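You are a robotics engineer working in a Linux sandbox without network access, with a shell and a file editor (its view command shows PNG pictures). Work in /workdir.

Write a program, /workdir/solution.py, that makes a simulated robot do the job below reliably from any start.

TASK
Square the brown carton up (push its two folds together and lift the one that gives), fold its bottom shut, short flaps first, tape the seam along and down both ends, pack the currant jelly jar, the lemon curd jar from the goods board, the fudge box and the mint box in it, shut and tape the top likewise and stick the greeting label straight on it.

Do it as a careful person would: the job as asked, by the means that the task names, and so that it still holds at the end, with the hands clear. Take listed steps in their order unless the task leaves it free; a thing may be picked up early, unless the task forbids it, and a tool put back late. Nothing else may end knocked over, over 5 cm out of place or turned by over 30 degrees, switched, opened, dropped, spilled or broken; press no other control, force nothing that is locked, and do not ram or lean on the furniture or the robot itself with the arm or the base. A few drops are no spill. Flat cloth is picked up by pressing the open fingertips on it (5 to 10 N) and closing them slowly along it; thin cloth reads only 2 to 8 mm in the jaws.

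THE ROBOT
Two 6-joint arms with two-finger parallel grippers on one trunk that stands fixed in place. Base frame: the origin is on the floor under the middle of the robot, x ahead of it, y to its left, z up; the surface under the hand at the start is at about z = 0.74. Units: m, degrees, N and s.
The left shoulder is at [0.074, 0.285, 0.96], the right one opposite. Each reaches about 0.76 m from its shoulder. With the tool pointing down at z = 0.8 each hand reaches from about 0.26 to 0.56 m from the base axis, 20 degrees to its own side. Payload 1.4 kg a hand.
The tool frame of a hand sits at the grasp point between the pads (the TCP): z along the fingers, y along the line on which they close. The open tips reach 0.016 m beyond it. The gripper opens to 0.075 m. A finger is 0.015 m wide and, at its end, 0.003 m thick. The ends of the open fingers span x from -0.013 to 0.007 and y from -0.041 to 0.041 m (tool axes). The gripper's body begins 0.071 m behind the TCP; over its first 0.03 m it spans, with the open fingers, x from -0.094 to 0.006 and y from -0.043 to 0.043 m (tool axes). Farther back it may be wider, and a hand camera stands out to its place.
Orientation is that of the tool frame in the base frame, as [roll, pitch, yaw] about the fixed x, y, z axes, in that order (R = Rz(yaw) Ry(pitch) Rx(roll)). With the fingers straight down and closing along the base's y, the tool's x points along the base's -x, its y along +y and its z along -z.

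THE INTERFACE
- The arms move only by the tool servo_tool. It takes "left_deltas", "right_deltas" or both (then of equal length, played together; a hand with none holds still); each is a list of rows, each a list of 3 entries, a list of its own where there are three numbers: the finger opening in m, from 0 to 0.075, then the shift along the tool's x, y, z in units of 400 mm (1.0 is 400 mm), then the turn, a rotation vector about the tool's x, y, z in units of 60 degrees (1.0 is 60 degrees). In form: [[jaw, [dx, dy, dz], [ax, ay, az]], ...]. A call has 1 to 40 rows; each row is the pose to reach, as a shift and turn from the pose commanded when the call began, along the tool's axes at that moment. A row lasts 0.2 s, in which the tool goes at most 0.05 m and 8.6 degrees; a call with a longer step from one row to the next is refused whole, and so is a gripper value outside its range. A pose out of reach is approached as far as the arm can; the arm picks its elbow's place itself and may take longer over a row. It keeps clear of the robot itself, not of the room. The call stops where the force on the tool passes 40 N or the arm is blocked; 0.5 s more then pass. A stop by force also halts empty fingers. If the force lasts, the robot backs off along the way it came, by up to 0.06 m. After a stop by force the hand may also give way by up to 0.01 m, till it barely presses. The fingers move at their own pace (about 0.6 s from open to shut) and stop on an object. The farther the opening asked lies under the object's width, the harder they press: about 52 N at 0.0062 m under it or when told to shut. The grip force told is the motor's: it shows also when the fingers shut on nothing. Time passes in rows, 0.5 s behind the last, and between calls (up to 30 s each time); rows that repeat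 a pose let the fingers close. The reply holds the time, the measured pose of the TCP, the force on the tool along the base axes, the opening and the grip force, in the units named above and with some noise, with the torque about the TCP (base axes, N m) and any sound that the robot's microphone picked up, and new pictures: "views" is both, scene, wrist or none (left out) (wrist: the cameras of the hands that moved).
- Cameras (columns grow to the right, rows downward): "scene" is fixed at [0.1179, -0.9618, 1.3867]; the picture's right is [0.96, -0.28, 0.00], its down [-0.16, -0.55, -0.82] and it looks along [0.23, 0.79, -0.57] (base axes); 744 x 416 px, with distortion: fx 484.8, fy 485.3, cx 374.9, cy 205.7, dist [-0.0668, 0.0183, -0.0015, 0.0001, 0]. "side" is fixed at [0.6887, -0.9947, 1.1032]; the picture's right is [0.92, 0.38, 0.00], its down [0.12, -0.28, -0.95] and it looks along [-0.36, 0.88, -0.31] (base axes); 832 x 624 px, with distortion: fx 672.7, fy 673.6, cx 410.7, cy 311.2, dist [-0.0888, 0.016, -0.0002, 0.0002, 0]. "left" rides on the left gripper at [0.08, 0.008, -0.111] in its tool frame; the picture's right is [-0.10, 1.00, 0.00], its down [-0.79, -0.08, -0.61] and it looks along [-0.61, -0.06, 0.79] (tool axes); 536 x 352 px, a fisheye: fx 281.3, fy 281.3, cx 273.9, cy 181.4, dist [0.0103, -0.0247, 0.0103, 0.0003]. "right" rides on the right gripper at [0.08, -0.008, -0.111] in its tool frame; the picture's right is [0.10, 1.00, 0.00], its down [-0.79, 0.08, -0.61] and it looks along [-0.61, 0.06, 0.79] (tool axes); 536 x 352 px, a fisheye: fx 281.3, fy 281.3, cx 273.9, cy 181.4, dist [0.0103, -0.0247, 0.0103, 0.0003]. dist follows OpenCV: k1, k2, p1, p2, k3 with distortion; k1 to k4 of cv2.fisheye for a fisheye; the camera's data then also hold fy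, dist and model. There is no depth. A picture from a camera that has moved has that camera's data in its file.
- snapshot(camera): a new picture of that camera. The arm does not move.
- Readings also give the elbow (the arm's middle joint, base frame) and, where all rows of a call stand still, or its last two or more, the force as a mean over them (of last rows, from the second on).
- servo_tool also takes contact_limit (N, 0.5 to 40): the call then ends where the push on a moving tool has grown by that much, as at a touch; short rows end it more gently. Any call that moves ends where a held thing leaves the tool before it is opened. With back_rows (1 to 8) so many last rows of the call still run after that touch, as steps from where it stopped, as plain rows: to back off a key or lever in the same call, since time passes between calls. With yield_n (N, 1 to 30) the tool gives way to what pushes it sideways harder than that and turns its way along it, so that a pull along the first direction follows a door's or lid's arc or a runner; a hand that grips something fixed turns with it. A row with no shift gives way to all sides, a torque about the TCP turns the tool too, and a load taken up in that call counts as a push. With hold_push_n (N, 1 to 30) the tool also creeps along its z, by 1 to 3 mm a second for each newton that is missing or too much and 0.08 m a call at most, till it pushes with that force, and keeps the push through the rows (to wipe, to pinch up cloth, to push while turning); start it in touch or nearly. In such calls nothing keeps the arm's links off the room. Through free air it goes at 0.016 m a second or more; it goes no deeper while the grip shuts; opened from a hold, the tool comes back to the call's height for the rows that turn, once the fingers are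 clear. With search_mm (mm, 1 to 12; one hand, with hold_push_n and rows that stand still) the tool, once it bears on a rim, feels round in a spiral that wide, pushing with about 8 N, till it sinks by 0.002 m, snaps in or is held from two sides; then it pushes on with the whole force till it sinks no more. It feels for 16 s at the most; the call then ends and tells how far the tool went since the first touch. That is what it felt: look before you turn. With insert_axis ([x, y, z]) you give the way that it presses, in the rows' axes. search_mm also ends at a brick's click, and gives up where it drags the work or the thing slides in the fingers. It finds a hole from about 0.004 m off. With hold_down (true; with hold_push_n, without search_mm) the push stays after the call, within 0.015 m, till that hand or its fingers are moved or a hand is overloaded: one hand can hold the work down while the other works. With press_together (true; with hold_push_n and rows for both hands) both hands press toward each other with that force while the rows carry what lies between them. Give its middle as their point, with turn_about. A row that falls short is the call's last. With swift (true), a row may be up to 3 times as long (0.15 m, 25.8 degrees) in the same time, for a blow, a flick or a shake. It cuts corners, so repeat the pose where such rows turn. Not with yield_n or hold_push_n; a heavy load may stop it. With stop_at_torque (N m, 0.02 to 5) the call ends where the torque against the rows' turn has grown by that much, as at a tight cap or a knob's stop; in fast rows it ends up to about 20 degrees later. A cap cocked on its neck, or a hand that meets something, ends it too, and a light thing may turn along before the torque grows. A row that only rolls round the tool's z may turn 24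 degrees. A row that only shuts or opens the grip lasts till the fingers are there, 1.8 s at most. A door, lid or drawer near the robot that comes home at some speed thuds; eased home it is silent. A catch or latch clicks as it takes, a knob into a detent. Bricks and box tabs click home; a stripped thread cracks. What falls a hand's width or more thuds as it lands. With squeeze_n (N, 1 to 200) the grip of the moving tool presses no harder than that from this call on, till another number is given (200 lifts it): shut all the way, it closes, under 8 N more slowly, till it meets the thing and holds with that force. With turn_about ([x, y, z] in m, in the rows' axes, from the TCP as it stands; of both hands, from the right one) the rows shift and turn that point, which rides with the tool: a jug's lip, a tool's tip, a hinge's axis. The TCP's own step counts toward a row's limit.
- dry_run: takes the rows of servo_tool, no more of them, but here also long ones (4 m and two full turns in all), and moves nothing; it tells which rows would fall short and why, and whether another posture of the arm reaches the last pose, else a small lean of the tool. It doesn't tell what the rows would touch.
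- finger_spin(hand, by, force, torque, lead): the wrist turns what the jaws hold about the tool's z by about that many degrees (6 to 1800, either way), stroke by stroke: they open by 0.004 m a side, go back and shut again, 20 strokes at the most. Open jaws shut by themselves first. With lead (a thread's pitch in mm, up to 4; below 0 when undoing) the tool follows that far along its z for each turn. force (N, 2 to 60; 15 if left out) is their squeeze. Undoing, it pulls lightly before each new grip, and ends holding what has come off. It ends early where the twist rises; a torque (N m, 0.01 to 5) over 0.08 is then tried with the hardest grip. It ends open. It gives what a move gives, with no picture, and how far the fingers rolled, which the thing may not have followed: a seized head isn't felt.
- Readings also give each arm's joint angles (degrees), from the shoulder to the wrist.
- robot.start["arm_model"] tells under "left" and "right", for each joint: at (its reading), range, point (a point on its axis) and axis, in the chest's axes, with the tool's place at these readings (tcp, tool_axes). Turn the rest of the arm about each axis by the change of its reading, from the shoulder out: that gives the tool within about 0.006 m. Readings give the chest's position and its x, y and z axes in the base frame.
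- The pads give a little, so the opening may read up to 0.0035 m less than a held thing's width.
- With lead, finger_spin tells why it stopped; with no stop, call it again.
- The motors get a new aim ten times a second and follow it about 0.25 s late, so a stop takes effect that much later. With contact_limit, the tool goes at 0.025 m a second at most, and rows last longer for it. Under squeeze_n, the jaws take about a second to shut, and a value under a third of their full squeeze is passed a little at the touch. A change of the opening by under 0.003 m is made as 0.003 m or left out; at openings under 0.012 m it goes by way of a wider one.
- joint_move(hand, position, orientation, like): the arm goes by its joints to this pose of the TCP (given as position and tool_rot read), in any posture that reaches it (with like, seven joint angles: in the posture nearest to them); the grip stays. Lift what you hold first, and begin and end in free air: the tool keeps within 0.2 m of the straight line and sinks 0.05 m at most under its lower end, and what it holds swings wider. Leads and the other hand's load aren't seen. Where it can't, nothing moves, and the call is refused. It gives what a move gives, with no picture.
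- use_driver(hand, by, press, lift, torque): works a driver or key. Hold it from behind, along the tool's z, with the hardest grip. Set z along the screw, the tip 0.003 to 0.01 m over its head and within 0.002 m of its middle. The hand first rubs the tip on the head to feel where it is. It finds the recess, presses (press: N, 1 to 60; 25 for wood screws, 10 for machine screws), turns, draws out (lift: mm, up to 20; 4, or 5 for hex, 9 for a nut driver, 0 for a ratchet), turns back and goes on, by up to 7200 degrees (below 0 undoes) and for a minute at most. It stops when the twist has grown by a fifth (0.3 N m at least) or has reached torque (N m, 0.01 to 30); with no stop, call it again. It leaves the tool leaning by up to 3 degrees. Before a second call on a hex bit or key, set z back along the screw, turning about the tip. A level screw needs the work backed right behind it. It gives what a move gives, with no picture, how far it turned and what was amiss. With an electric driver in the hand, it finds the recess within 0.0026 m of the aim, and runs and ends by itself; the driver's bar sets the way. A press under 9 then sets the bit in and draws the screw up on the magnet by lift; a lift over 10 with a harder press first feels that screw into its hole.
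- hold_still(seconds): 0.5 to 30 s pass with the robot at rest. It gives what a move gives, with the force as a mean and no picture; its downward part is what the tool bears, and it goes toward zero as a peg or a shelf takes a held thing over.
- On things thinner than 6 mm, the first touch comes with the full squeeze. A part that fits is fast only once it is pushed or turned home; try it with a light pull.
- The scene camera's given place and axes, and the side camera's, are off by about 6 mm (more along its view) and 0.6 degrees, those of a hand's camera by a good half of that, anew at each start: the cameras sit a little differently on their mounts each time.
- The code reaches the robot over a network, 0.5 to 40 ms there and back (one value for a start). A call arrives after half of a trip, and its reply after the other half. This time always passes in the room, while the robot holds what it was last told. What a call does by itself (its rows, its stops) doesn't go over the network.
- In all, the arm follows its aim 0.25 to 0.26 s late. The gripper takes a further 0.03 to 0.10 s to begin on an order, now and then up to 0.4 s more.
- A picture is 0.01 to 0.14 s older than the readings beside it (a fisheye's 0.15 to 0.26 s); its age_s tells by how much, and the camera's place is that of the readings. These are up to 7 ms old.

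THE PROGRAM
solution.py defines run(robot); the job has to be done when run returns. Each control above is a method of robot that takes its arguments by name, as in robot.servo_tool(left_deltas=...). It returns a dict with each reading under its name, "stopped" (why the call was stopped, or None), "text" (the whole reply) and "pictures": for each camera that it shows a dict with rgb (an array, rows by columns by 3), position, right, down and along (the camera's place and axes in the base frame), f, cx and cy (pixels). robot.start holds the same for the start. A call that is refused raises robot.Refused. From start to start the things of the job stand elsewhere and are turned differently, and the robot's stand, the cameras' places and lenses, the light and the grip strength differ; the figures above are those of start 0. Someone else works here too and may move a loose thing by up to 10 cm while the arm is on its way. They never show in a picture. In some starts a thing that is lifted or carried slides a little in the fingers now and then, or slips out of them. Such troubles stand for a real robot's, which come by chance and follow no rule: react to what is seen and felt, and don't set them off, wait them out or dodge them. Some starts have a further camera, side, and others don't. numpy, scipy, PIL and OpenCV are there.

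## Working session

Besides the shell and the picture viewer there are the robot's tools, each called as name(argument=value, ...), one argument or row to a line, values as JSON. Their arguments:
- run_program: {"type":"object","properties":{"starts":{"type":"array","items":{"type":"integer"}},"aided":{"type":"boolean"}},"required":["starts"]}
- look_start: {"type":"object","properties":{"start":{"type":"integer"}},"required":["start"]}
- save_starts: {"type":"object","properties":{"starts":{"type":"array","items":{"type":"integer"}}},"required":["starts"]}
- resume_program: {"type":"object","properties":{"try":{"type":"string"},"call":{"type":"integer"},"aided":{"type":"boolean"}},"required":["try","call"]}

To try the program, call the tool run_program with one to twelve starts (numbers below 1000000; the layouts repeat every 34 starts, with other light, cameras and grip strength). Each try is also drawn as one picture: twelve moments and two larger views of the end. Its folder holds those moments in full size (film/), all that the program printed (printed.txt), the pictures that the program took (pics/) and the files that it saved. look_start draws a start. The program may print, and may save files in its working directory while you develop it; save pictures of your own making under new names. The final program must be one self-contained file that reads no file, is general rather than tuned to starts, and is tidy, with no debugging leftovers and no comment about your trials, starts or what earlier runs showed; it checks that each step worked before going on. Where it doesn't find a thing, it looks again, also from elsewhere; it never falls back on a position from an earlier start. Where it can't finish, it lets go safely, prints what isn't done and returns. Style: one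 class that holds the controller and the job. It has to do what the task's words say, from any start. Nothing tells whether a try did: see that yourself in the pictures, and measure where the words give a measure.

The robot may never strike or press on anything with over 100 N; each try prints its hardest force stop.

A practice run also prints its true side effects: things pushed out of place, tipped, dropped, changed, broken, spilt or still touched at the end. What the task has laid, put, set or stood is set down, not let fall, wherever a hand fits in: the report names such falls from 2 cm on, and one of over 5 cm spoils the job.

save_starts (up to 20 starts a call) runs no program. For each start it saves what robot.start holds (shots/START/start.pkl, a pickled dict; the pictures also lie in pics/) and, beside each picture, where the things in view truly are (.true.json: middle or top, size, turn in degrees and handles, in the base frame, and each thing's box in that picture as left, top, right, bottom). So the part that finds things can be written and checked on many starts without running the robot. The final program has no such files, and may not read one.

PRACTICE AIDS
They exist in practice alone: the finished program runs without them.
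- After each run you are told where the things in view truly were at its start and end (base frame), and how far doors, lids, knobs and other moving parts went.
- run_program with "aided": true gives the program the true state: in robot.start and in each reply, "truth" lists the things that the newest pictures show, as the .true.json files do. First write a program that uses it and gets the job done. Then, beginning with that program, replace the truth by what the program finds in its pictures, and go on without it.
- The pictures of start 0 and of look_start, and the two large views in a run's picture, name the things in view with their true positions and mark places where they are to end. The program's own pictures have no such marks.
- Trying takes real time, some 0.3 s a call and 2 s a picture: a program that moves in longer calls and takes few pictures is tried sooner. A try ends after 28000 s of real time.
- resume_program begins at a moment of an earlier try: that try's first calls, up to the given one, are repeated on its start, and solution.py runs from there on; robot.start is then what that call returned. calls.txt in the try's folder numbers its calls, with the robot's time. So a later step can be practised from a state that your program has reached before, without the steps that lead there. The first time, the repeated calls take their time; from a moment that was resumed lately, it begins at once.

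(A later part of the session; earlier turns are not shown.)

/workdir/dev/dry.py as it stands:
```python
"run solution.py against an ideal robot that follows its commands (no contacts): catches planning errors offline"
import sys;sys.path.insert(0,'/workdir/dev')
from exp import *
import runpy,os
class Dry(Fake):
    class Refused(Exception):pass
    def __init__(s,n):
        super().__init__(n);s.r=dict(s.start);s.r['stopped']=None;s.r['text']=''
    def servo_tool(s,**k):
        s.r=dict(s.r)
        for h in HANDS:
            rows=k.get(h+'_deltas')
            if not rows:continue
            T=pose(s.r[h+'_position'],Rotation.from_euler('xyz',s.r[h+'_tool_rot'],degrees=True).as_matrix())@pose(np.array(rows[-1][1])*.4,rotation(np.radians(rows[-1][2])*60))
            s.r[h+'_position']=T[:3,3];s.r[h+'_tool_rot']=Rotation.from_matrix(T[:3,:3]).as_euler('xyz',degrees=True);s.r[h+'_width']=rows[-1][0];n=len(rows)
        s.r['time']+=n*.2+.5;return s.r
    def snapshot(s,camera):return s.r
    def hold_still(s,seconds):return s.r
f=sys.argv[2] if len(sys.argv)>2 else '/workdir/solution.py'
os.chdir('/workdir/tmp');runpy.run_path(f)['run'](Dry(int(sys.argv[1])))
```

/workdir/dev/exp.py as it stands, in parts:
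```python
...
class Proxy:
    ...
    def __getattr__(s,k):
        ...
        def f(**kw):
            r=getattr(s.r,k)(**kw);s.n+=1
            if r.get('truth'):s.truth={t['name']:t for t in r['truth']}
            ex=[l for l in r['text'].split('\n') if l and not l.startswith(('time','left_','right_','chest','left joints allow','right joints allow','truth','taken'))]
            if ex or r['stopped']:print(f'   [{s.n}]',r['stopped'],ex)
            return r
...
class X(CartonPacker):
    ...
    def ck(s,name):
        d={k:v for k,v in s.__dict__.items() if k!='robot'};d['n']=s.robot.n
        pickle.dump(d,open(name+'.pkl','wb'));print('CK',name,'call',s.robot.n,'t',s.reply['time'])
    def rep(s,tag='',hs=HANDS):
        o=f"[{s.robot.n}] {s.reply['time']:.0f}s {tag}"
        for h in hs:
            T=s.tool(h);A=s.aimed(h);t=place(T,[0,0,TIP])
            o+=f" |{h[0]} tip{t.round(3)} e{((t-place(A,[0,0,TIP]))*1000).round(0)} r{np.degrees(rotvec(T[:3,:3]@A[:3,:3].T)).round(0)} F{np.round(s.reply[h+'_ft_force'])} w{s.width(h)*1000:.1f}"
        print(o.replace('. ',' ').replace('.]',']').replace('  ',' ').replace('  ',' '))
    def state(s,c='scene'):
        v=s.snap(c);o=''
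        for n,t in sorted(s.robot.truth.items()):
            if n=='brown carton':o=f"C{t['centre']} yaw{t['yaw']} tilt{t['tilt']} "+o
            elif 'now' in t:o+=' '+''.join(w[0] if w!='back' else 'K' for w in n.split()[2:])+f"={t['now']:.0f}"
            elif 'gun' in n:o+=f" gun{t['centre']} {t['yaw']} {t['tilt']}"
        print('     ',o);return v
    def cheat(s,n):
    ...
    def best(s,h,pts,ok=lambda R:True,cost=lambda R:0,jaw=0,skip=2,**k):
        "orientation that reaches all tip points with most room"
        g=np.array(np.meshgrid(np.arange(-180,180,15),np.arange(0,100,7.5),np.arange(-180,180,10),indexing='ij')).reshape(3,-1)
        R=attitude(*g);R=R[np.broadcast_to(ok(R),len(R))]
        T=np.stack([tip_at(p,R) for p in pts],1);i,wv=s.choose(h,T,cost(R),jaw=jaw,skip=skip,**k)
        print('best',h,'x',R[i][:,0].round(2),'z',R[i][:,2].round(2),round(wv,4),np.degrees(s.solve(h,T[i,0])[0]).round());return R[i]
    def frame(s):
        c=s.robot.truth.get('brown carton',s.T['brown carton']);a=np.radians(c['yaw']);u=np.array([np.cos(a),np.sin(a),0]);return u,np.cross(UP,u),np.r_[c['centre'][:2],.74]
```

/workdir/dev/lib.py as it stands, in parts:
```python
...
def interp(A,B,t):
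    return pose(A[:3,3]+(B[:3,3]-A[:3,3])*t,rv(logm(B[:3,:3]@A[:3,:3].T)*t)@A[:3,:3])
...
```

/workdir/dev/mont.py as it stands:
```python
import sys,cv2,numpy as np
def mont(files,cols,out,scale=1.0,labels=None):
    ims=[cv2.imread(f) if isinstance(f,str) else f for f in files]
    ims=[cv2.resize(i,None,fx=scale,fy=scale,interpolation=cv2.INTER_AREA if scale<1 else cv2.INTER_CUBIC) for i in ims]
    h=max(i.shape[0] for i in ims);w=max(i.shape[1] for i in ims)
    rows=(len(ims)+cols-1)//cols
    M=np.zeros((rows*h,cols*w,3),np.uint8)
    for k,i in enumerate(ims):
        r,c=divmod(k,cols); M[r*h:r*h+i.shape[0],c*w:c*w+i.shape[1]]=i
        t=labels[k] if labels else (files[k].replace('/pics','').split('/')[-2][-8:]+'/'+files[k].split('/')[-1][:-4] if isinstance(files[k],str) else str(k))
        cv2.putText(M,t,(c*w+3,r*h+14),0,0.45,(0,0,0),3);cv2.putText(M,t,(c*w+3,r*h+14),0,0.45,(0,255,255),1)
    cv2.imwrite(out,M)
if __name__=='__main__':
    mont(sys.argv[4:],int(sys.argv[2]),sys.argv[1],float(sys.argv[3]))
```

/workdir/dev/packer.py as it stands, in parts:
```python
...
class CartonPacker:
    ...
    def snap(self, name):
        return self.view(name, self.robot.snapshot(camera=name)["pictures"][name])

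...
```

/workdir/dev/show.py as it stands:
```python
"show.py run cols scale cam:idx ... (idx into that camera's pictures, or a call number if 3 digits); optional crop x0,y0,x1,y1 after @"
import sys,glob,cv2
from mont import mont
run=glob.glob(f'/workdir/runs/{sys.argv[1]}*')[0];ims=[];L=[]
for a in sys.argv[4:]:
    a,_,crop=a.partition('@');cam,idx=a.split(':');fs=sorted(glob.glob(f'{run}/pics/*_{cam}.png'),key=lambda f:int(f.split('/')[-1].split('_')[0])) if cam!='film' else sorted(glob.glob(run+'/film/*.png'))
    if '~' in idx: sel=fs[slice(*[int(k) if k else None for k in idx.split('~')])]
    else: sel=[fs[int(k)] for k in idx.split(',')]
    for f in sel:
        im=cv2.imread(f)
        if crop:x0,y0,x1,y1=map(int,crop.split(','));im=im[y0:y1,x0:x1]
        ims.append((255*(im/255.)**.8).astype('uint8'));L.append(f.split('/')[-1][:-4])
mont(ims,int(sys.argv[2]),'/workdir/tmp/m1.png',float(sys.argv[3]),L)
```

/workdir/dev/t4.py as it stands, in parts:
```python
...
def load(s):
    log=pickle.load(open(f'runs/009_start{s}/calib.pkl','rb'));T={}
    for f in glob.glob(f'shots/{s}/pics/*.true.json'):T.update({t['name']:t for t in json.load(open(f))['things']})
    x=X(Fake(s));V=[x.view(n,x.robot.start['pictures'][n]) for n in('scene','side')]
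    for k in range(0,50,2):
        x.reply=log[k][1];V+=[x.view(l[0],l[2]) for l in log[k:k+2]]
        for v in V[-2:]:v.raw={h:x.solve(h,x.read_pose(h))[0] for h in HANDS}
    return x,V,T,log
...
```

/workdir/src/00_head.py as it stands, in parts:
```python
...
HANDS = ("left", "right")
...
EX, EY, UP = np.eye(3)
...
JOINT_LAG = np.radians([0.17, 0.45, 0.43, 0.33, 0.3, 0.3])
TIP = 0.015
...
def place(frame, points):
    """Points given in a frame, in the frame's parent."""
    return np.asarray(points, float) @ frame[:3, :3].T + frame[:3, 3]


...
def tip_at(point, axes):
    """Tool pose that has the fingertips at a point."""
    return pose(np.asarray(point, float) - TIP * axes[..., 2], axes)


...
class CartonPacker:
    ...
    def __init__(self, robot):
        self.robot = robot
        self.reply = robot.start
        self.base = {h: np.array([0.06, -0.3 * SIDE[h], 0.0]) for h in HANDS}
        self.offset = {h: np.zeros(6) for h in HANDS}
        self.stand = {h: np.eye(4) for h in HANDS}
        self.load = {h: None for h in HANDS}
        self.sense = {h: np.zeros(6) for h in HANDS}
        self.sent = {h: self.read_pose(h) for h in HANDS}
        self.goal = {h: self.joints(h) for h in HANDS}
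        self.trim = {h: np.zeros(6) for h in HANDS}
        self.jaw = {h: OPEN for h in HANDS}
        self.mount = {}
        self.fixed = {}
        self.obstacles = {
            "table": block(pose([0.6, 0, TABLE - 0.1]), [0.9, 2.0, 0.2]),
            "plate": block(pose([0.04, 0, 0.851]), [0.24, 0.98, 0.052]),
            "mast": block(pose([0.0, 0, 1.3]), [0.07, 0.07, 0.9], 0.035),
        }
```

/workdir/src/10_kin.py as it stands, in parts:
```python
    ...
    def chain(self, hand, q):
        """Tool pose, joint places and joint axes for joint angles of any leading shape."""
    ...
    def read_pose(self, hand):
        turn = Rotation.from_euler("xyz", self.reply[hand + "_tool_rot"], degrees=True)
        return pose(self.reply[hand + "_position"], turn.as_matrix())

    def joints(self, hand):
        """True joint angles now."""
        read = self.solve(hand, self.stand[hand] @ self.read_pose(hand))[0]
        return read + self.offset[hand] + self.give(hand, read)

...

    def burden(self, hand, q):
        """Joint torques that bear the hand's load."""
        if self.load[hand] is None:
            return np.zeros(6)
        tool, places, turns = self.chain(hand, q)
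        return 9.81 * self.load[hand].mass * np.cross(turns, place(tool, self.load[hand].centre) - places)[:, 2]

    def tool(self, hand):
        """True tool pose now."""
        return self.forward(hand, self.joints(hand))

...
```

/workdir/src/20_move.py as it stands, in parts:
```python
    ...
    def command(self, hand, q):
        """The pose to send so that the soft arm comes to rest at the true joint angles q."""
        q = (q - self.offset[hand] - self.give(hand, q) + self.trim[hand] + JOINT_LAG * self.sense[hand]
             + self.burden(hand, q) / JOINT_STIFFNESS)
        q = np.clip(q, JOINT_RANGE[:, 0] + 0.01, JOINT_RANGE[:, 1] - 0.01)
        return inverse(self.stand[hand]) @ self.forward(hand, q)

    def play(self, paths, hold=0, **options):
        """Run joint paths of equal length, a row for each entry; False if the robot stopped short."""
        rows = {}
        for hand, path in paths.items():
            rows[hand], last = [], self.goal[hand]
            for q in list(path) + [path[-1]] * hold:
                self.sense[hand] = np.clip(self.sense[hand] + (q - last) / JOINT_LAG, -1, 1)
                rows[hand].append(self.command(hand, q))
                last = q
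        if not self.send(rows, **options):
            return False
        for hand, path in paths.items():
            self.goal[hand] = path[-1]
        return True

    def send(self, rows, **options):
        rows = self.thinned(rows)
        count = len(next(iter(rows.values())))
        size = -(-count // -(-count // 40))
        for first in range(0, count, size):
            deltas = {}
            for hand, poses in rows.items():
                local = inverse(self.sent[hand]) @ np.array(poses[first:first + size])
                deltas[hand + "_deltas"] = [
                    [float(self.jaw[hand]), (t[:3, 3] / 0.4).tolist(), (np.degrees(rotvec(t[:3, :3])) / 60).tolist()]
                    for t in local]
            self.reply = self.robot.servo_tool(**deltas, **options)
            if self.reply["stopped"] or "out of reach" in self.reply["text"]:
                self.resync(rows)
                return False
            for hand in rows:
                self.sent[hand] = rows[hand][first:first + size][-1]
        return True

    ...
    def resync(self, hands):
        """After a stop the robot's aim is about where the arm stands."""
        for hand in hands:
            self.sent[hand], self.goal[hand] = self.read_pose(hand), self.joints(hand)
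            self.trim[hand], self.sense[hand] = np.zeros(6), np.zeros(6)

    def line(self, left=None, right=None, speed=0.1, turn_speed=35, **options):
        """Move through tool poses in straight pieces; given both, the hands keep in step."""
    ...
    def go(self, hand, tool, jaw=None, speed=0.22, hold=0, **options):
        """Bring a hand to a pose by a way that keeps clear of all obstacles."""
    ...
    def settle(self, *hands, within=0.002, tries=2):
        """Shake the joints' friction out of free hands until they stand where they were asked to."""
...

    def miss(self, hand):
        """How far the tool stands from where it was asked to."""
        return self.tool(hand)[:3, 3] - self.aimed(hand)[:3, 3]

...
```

run_program(
  starts=[3],
  aided=true,
)

```text
start 3: the program ran to its end; ended at 19 s after 18 calls; force stops 1, the hardest at 40 N; side effects: none; picture: runs/017_start3/film.png
truly, at the start (base frame, m): brown carton middle [0.469, -0.156, 0.742], turned -86.0 degrees; currant jelly jar middle [0.5, 0.061, 0.784], turned 170.0 degrees; brown carton inside top [0.425, -0.159, 0.818], turned -86.0 degrees; lemon curd jar middle [0.411, 0.077, 0.784], turned 170.0 degrees; fudge box middle [0.516, 0.155, 0.769], turned 170.0 degrees; mint box middle [0.427, 0.17, 0.769], turned 170.0 degrees; greeting label middle [0.71, 0.081, 0.815], turned -79.0 degrees; brown carton left bottom flap middle [0.382, -0.132, 0.748], turned to 0.0 degrees (shut 90.0, open 0.0); brown carton front bottom flap middle [0.38, -0.162, 0.742], turned to 0.0 degrees (shut 90.0, open 0.0); brown carton left wall middle [0.467, -0.126, 0.748], turned to 2.0 degrees (shut 90.0, open 0.0); brown carton back bottom flap middle [0.391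, -0.312, 0.751], turned to 0.0 degrees (shut 90.0, open 0.0); brown carton right bottom flap middle [0.397, -0.341, 0.744], turned to -0.0 degrees (shut 90.0, open 0.0); brown carton left top flap middle [0.552, -0.12, 0.748], turned to 0.0 degrees (shut 90.0, open 0.0); goods board middle [0.463, 0.115, 0.744], turned 170.0 degrees; brown carton back wall middle [0.479, -0.305, 0.751], turned to 178.0 degrees (shut 90.0, open 0.0); brown carton front top flap middle [0.558, -0.15, 0.742], turned to 0.0 degrees (shut 90.0, open 0.0)
truly, at the end (base frame, m): brown carton middle [0.479, -0.154, 0.742], turned -83.0 degrees; currant jelly jar middle [0.5, 0.061, 0.784], turned 170.0 degrees; brown carton inside top [0.435, -0.16, 0.818], turned -83.0 degrees; lemon curd jar middle [0.411, 0.077, 0.784], turned 170.0 degrees; fudge box middle [0.516, 0.155, 0.769], turned 170.0 degrees; mint box middle [0.427, 0.17, 0.769], turned 170.0 degrees; greeting label middle [0.71, 0.081, 0.815], turned -79.0 degrees; brown carton left bottom flap middle [0.391, -0.135, 0.748], turned to 0.0 degrees (shut 90.0, open 0.0); brown carton left wall middle [0.475, -0.124, 0.748], turned to 2.0 degrees (shut 90.0, open 0.0); brown carton front bottom flap middle [0.391, -0.165, 0.742], turned to -0.0 degrees (shut 90.0, open 0.0); brown carton back bottom flap middle [0.41, -0.314, 0.751], turned to -0.9 degrees (shut 90.0, open 0.0); brown carton right bottom flap middle [0.417, -0.343, 0.744], turned to -0.0 degrees (shut 90.0, open 0.0); brown carton left top flap middle [0.559, -0.114, 0.748], turned to 0.0 degrees (shut 90.0, open 0.0); brown carton back wall middle [0.498, -0.303, 0.751], turned to 178.0 degrees (shut 90.0, open 0.0); brown carton front top flap middle [0.567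, -0.143, 0.742], turned to 0.2 degrees (shut 90.0, open 0.0); brown carton right wall middle [0.502, -0.333, 0.744], turned to 2.0 degrees (shut 90.0, open 0.0)
truly, parts that move: brown carton left bottom flap turns from 90 (shut) to 0 (open) degrees: 0 at the start, 0 to 0 on the way, 0 at the end; brown carton front bottom flap turns from 90 (shut) to 0 (open) degrees: 0 at the start, 0 to 0.1 on the way, -0 at the end; brown carton left wall turns from 90 (shut) to 0 (open) degrees: 2 at the start, 2 to 6 on the way, 2 at the end; brown carton back bottom flap turns from 90 (shut) to 0 (open) degrees: 0 at the start, -2.6 to 0 on the way, -0.9 at the end; brown carton right bottom flap turns from 90 (shut) to 0 (open) degrees: -0 at the start, -0 to -0 on the way, -0 at the end; brown carton left top flap turns from 90 (shut) to 0 (open) degrees: 0 at the start, 0 to 0 on the way, 0 at the end; brown carton back wall turns from 90 (shut) to 0 (open) degrees: 178 at the start, 174.1 to 178 on the way, 178 at the end; brown carton front top flap turns from 90 (shut) to 0 (open) degrees: 0 at the start, 0 to 0.2 on the way, 0.2 at the end
-0.71] -0.0021 [ 34.  37. 168. -63. 113. -64.]
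best left x [-0.97 -0.2  -0.13] z [ 0.19 -0.33 -0.92] 0.015 [37. 57. 76. 27. 81. 49.]
[3] 10s down |l tip[ 0.423 -0.065 0.75 ] e[ 1 -1 13] r[-0 -0 0] F[-4 3 7] w0.0 |r tip[ 0.335 -0.24 0.742] e[-0 1 -0] r[0 0 0] F[-1 -1 5] w0.0
   [4] stopped in row 5 (right hand): the force on the tool passed its limit at 40 N (the readings are from after the stop); the commanded pose is now the measured one ['stops so far: 1, the hardest at 40 N', 'stopped in row 5 (right hand): the force on the tool passed its limit at 40 N (the readings are from after the stop); the commanded pose is now the measured one']
[4] 11s in |l tip[ 0.424 -0.066 0.752] e[ 2 -2 15] r[-0 -0 0] F[1 0 1] w0.0 |r tip[ 0.343 -0.24 0.745] e[ 0 -0 0] r[ 0 -0 -0] F[ 1 -1 -4] w0.0
      C[0.471, -0.156, 0.742] yaw-85.0 tilt0  Kbf=-0 Kw=178 fbf=0 ftf=0 lbf=0 ltf=0 lw=2 rbf=-0
CK in call 6 t 11.4
   [7] None ['stops so far: 1, the hardest at 40 N']
[7] 13s 0.008 |l tip[ 0.424 -0.066 0.752] e[ 2 -2 15] r[-0 -0 0] F[ 0 -1 1] w0.0 |r tip[ 0.352 -0.243 0.745] e[-6 -4 -3] r[-1 1 0] F[-0 0 -1] w0.0
      C[0.473, -0.155, 0.742] yaw-84.0 tilt0  Kbf=-0 Kw=178 fbf=0 ftf=0 lbf=0 ltf=0 lw=2 rbf=-0 rw=2
   [9] None ['stops so far: 1, the hardest at 40 N']
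[9] 14s 0.014 |l tip[ 0.424 -0.066 0.752] e[ 2 -2 15] r[-0 -0 0] F[ 0 -0 1] w0.0 |r tip[ 0.353 -0.243 0.747] e[-8 -4 -7] r[-1 2 0] F[-2 0 -4] w0.0
      C[0.474, -0.155, 0.742] yaw-84.0 tilt0  Kbf=-1 Kw=177 fbf=0 ftf=0 lbf=0 ltf=0 lw=3 rbf=-0 rw=3
   [11] None ['stops so far: 1, the hardest at 40 N']
[11] 15s 0.025 |l tip[ 0.425 -0.067 0.752] e[ 2 -3 15] r[-1 -1 0] F[-0 0 0] w0.0 |r tip[ 0.354 -0.243 0.757] e[-10 -5 -8] r[-1 2 -0] F[-0 0 -4] w0.0
      C[0.475, -0.155, 0.742] yaw-84.0 tilt0  Kbf=-2 Kw=175 fbf=-0 ftf=0 lbf=0 ltf=0 lw=5 rbf=-0 rw=5
   [13] None ['stops so far: 1, the hardest at 40 N']
[13] 17s 0.04 |l tip[ 0.425 -0.067 0.752] e[ 3 -3 15] r[-1 -1 0] F[ 0 -0 2] w0.0 |r tip[ 0.358 -0.244 0.771] e[-11 -6 -9] r[-1 3 -0] F[-2 -1 -4] w0.0
      C[0.478, -0.155, 0.748] yaw-82.0 tilt4  Kbf=-3 Kw=174 fbf=-0 ftf=0 lbf=0 ltf=0 lw=6 rbf=-0 rw=6
CK up call 15 t 16.7
   [16] None ['stops so far: 1, the hardest at 40 N']
   [17] None ['stops so far: 1, the hardest at 40 N']
[17] 19s press |l tip[ 0.426 -0.067 0.752] e[ 3 -3 15] r[-1 -1 0] F[-0 1 1] w0.0 |r tip[ 0.358 -0.243 0.742] e[-7 -5 8] r[-2 -1 -1] F[-14 2 17] w0.0
      C[0.479, -0.154, 0.742] yaw-83.0 tilt0  Kbf=-1 Kw=178 fbf=-0 ftf=0 lbf=0 ltf=0 lw=2 rbf=-0 rw=2
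```

```bash
cd /workdir/dev;  python3 show.py 017 4 0.9 side:1~@230,230,730,580 right:-2~
```

```text
(no output)
```

View /workdir/tmp/m1.png

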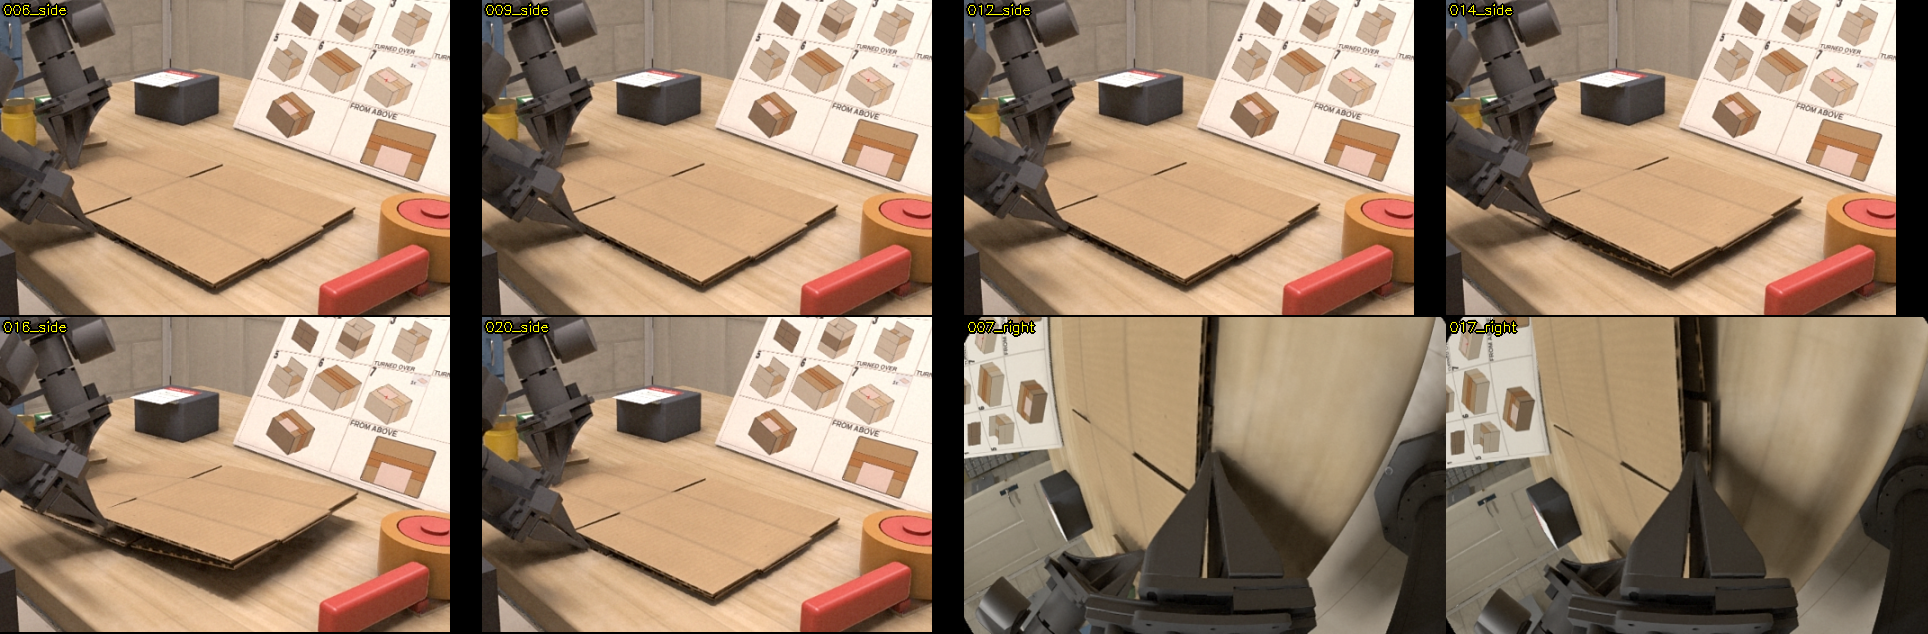

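```bash
cd /workdir/dev; python3 - <<'E'
import cv2,glob
from mont import mont
L=[]
def c(f,x0,y0,w=110,h=80):L.append(cv2.imread(glob.glob('../runs/'+f)[0])[y0:y0+h,x0:x0+w])
c('011*/pics/017_left.png',200,40);c('011*/pics/017_left.png',210,100);c('011*/pics/018_right.png',240,30);c('011*/pics/018_right.png',230,100)
c('017*/pics/006_side.png',400,460);c('017*/pics/006_side.png',490,410);c('017*/pics/016_side.png',420,430);c('017*/pics/016_side.png',300,410)
mont(L,4,'../tmp/m1.png',4)
E
cat ../runs/017_start3/calls.txt | head -8
```

```text
1 4.1 s servo_tool
2 8.2 s servo_tool
3 10.0 s servo_tool
4 11.4 s servo_tool
5 11.4 s snapshot
6 11.5 s snapshot
7 12.9 s servo_tool
8 12.9 s snapshot
```

View /workdir/tmp/m1.png

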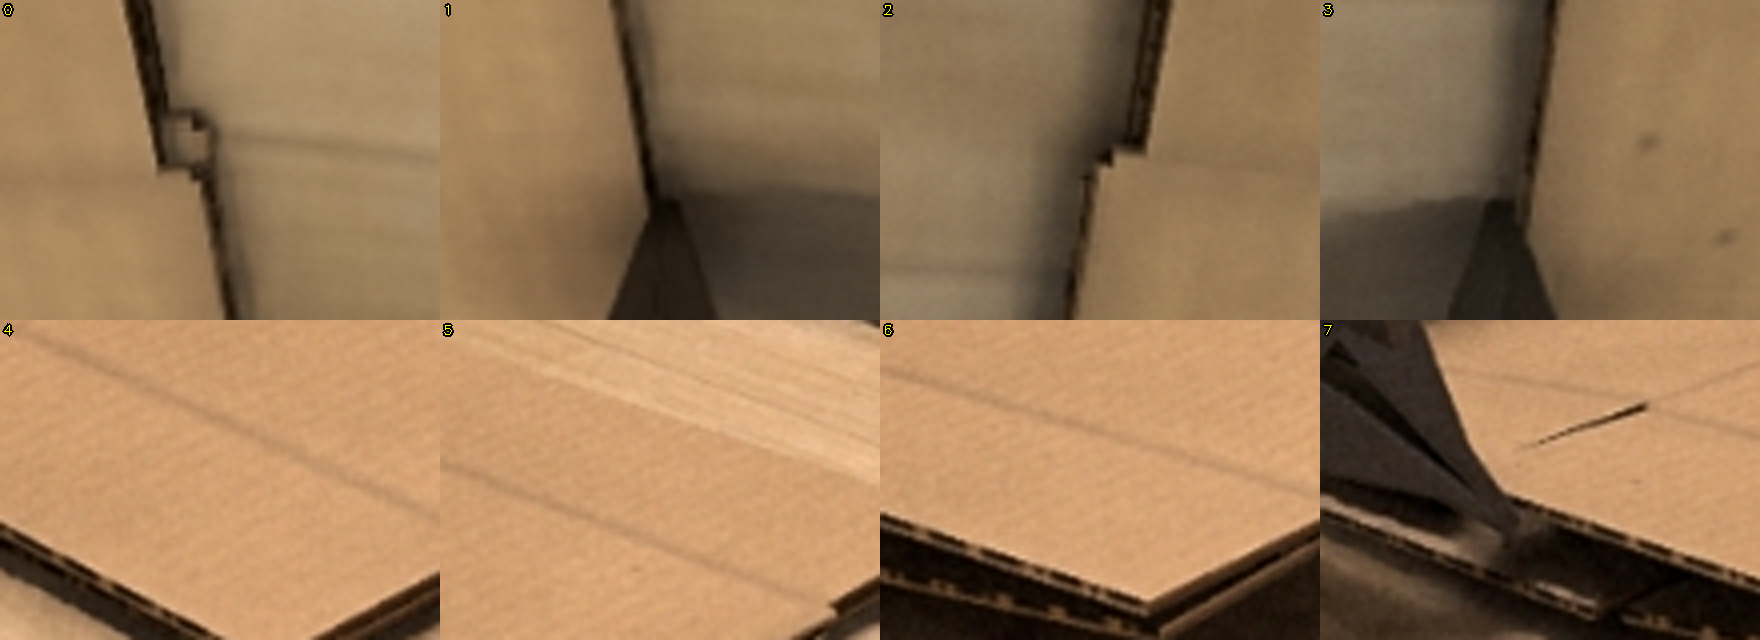

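```bash
cd /workdir
python3 - <<'E'
s=open('src/10_kin.py').read()
a=s.index("    def burden(");b=s.index("    def tool(")
s=s[:a]+'''    def burden(self, hand, q):
        """Joint torques that bear the hand's load and make its push."""
        tool, places, turns = self.chain(hand, q)
        forces = [(self.push[hand], self.bearing[hand])]
        if self.load[hand] is not None:
            forces.append((9.81 * self.load[hand].mass * UP, self.load[hand].centre))
        return sum(np.cross(turns, place(tool, point) - places) @ force for force, point in forces)

'''+s[b:]
open('src/10_kin.py','w').write(s)
s=open('src/00_head.py').read()
s=s.replace("        self.sense = {h: np.zeros(6) for h in HANDS}\n","        self.sense = {h: np.zeros(6) for h in HANDS}\n        self.push = {h: np.zeros(3) for h in HANDS}\n        self.bearing = {h: TIP * UP for h in HANDS}\n")
open('src/00_head.py','w').write(s)
s=open('src/20_move.py').read()
s=s.replace("                self.resync(rows)\n","                self.resync(HANDS if self.reply[\"stopped\"] else rows)\n")
s=s.replace("            self.sent[hand], self.goal[hand] = self.read_pose(hand), self.joints(hand)\n","            self.push[hand] = np.zeros(3)\n            self.sent[hand], self.goal[hand] = self.read_pose(hand), self.joints(hand)\n")
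a=s.index("    def play(");b=s.index("        if not self.send(")
s=s[:a]+'''    def play(self, paths, hold=0, push=None, **options):
        """Run joint paths of equal length, a row for each entry; False if the robot stopped short.

        push gives for each hand the force (N) that it is to exert by the end, or a list of forces along the way.
        """
        rows = {}
        for hand, path in paths.items():
            rows[hand], last = [], self.goal[hand]
            forces = np.vstack([self.push[hand], (push or {}).get(hand, self.push[hand])])
            for k, q in enumerate(list(path) + [path[-1]] * hold):
                at = (len(forces) - 1) * (k + 1) / len(path)
                self.push[hand] = np.array([np.interp(at, np.arange(len(forces)), part) for part in forces.T])
                self.sense[hand] = np.clip(self.sense[hand] + (q - last) / JOINT_LAG, -1, 1)
                rows[hand].append(self.command(hand, q))
                last = q
'''+s[b:]
s=s.replace("    def miss(",'''    def lean(self, rows=4, **push):
        """Let standing hands exert forces."""
        return self.play({hand: [self.goal[hand]] * rows for hand in push}, push=push)

    def miss(''')
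open('src/20_move.py','w').write(s)
s=open('dev/exp.py').read()
s=s.replace("'truth','taken'","'truth','taken','stops so far','stopped in'")
open('dev/exp.py','w').write(s)
E
cat > solution.py <<'E'
import sys;sys.path.insert(0,'/workdir/dev')
from exp import *
def run(robot):
    b=X(robot);b.cheat(3)
    u,w,C=b.frame()
    RL=b.best('left',[C-.12*u,C-.08*u],lambda R:(R[:,:,2]@u>.3)&(abs(R[:,:,0]@u)<.1),skip=14,enough=.015,other=False)
    RR=b.best('right',[C+.27*u,C+.2*u],lambda R:(R[:,:,2]@u<-.3)&(abs(R[:,:,0]@u)<.1),skip=14,enough=.015,other=False)
    L=lambda s,z:tip_at(C+u*s+UP*z,RL);R=lambda s,z:tip_at(C+u*s+UP*z,RR)
    b.go('left',L(-.12,.02),0);b.go('right',R(.272,.02),0)
    zl,zr=.008,.0135
    b.line(L(-.115,zl),R(.265,zr),speed=.04,hold=1);b.settle(*HANDS,within=.001);b.rep('down')
    b.line(L(-.107,zl),R(.257,zr),speed=.03);b.ck('touch')
    for F in(4,8,12,16,20,25):
        b.lean(left=F*u,right=-F*u);b.rep(F);b.state('side')
    b.snap('left');b.snap('right')
    for z in(.005,.012,.025):
        b.line(right=R(.257,zr+z),speed=.03,hold=1);b.rep(z);b.state('side')
E
python3 dev/dry.py 3 | cut -c1-150 | grep -v '^  '
```

```text
best left x [-0.75  0.04 -0.66] z [ 0.61 -0.35 -0.71] 0.015 [ 39.  49. 104. -17.  96.  26.]
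best right x [-0.75 -0.04 -0.66] z [ 0.61  0.35 -0.71] 0.015 [-29.  43. 111.  -0.  53. -30.]
[4] 11s down |l tip[ 0.461 -0.041 0.748] e[ 0 -0 0] r[-0 -0 -0] F[0 1 0] w0.0 |r tip[ 0.487 -0.42 0.753] e[-0 0 -0] r[ 0 0 -0] F[-0 -0 -0] w0.0
CK touch call 5 t 12.3
[6] 14s 4 |l tip[ 0.461 -0.078 0.764] e[ -0 -29 16] r[-5 -1 -2] F[0 1 0] w0.0 |r tip[ 0.476 -0.385 0.753] e[-10 27 -1] r[5 2 2] F[-0 -0 -0] w0.0
[8] 15s 8 |l tip[ 0.46 -0.106 0.783] e[ -2 -57 35] r[-10 -3 -5] F[0 1 0] w0.0 |r tip[ 0.465 -0.36 0.752] e[-22 52 -1] r[10 4 4] F[-0 -0 -0] w0.0
[10] 16s 12 |l tip[ 0.455 -0.133 0.805] e[ -6 -83 57] r[-15 -5 -9] F[0 1 0] w0.0 |r tip[ 0.453 -0.335 0.754] e[-34 77 1] r[15 7 6] F[-0 -0 -0] w0.0
[12] 18s 16 |l tip[ 0.448 -0.158 0.828] e[ -13 -109 80] r[-20 -6 -12] F[0 1 0] w0.0 |r tip[ 0.441 -0.312 0.758] e[-46 100 4] r[20 9 7] F[-0 -0 -0] w0.
[14] 19s 20 |l tip[ 0.439 -0.182 0.852] e[ -22 -133 104] r[-25 -8 -16] F[0 1 0] w0.0 |r tip[ 0.428 -0.29 0.764] e[-59 123 10] r[26 12 9] F[-0 -0 -0] w
[16] 20s 25 |l tip[ 0.424 -0.209 0.885] e[ -38 -160 137] r[-31 -9 -22] F[0 1 0] w0.0 |r tip[ 0.412 -0.264 0.774] e[-75 149 20] r[33 15 10] F[-0 -0 -0]
[20] 21s 0.005 |l tip[ 0.424 -0.209 0.885] e[ -38 -160 137] r[-31 -9 -22] F[0 1 0] w0.0 |r tip[ 0.411 -0.263 0.779] e[-76 149 21] r[33 16 10] F[-0 -0 
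[22] 22s 0.012 |l tip[ 0.424 -0.209 0.885] e[ -38 -160 137] r[-31 -9 -22] F[0 1 0] w0.0 |r tip[ 0.413 -0.264 0.787] e[-74 148 21] r[33 15 10] F[-0 -0 
[24] 23s 0.025 |l tip[ 0.424 -0.209 0.885] e[ -38 -160 137] r[-31 -9 -22] F[0 1 0] w0.0 |r tip[ 0.417 -0.265 0.801] e[-70 147 22] r[33 15 10] F[-0 -0 
```

```bash
cd /workdir && cat solution.py && ls dev src runs
```

```text
import sys;sys.path.insert(0,'/workdir/dev')
from exp import *
def run(robot):
    b=X(robot);b.cheat(3)
    u,w,C=b.frame()
    RL=b.best('left',[C-.12*u,C-.08*u],lambda R:(R[:,:,2]@u>.3)&(abs(R[:,:,0]@u)<.1),skip=14,enough=.015,other=False)
    RR=b.best('right',[C+.27*u,C+.2*u],lambda R:(R[:,:,2]@u<-.3)&(abs(R[:,:,0]@u)<.1),skip=14,enough=.015,other=False)
    L=lambda s,z:tip_at(C+u*s+UP*z,RL);R=lambda s,z:tip_at(C+u*s+UP*z,RR)
    b.go('left',L(-.12,.02),0);b.go('right',R(.272,.02),0)
    zl,zr=.008,.0135
    b.line(L(-.115,zl),R(.265,zr),speed=.04,hold=1);b.settle(*HANDS,within=.001);b.rep('down')
    b.line(L(-.107,zl),R(.257,zr),speed=.03);b.ck('touch')
    for F in(4,8,12,16,20,25):
        b.lean(left=F*u,right=-F*u);b.rep(F);b.state('side')
    b.snap('left');b.snap('right')
    for z in(.005,.012,.025):
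        b.line(right=R(.257,zr+z),speed=.03,hold=1);b.rep(z);b.state('side')
dev:
__pycache__
ba.py
ba2.py
ba3.py
build.py
dry.py
exp.py
lib.py
mont.py
packer.py
show.py
t1.py
t2.py
t3.py
t4.py
t5.py
t6.py
t7.py
t8.py
tab.py
tab2.py

runs:
003_start8
004_start4
005_start13
006_start21
007_start21
008_start0
009_start12
009_start3
010_start3
011_start3
012_start3
013_start3
014_start3
015_start3
016_start3
017_start3

src:
00_head.py
10_kin.py
20_move.py
30_cam.py
40_cal.py
99_tail.py
```

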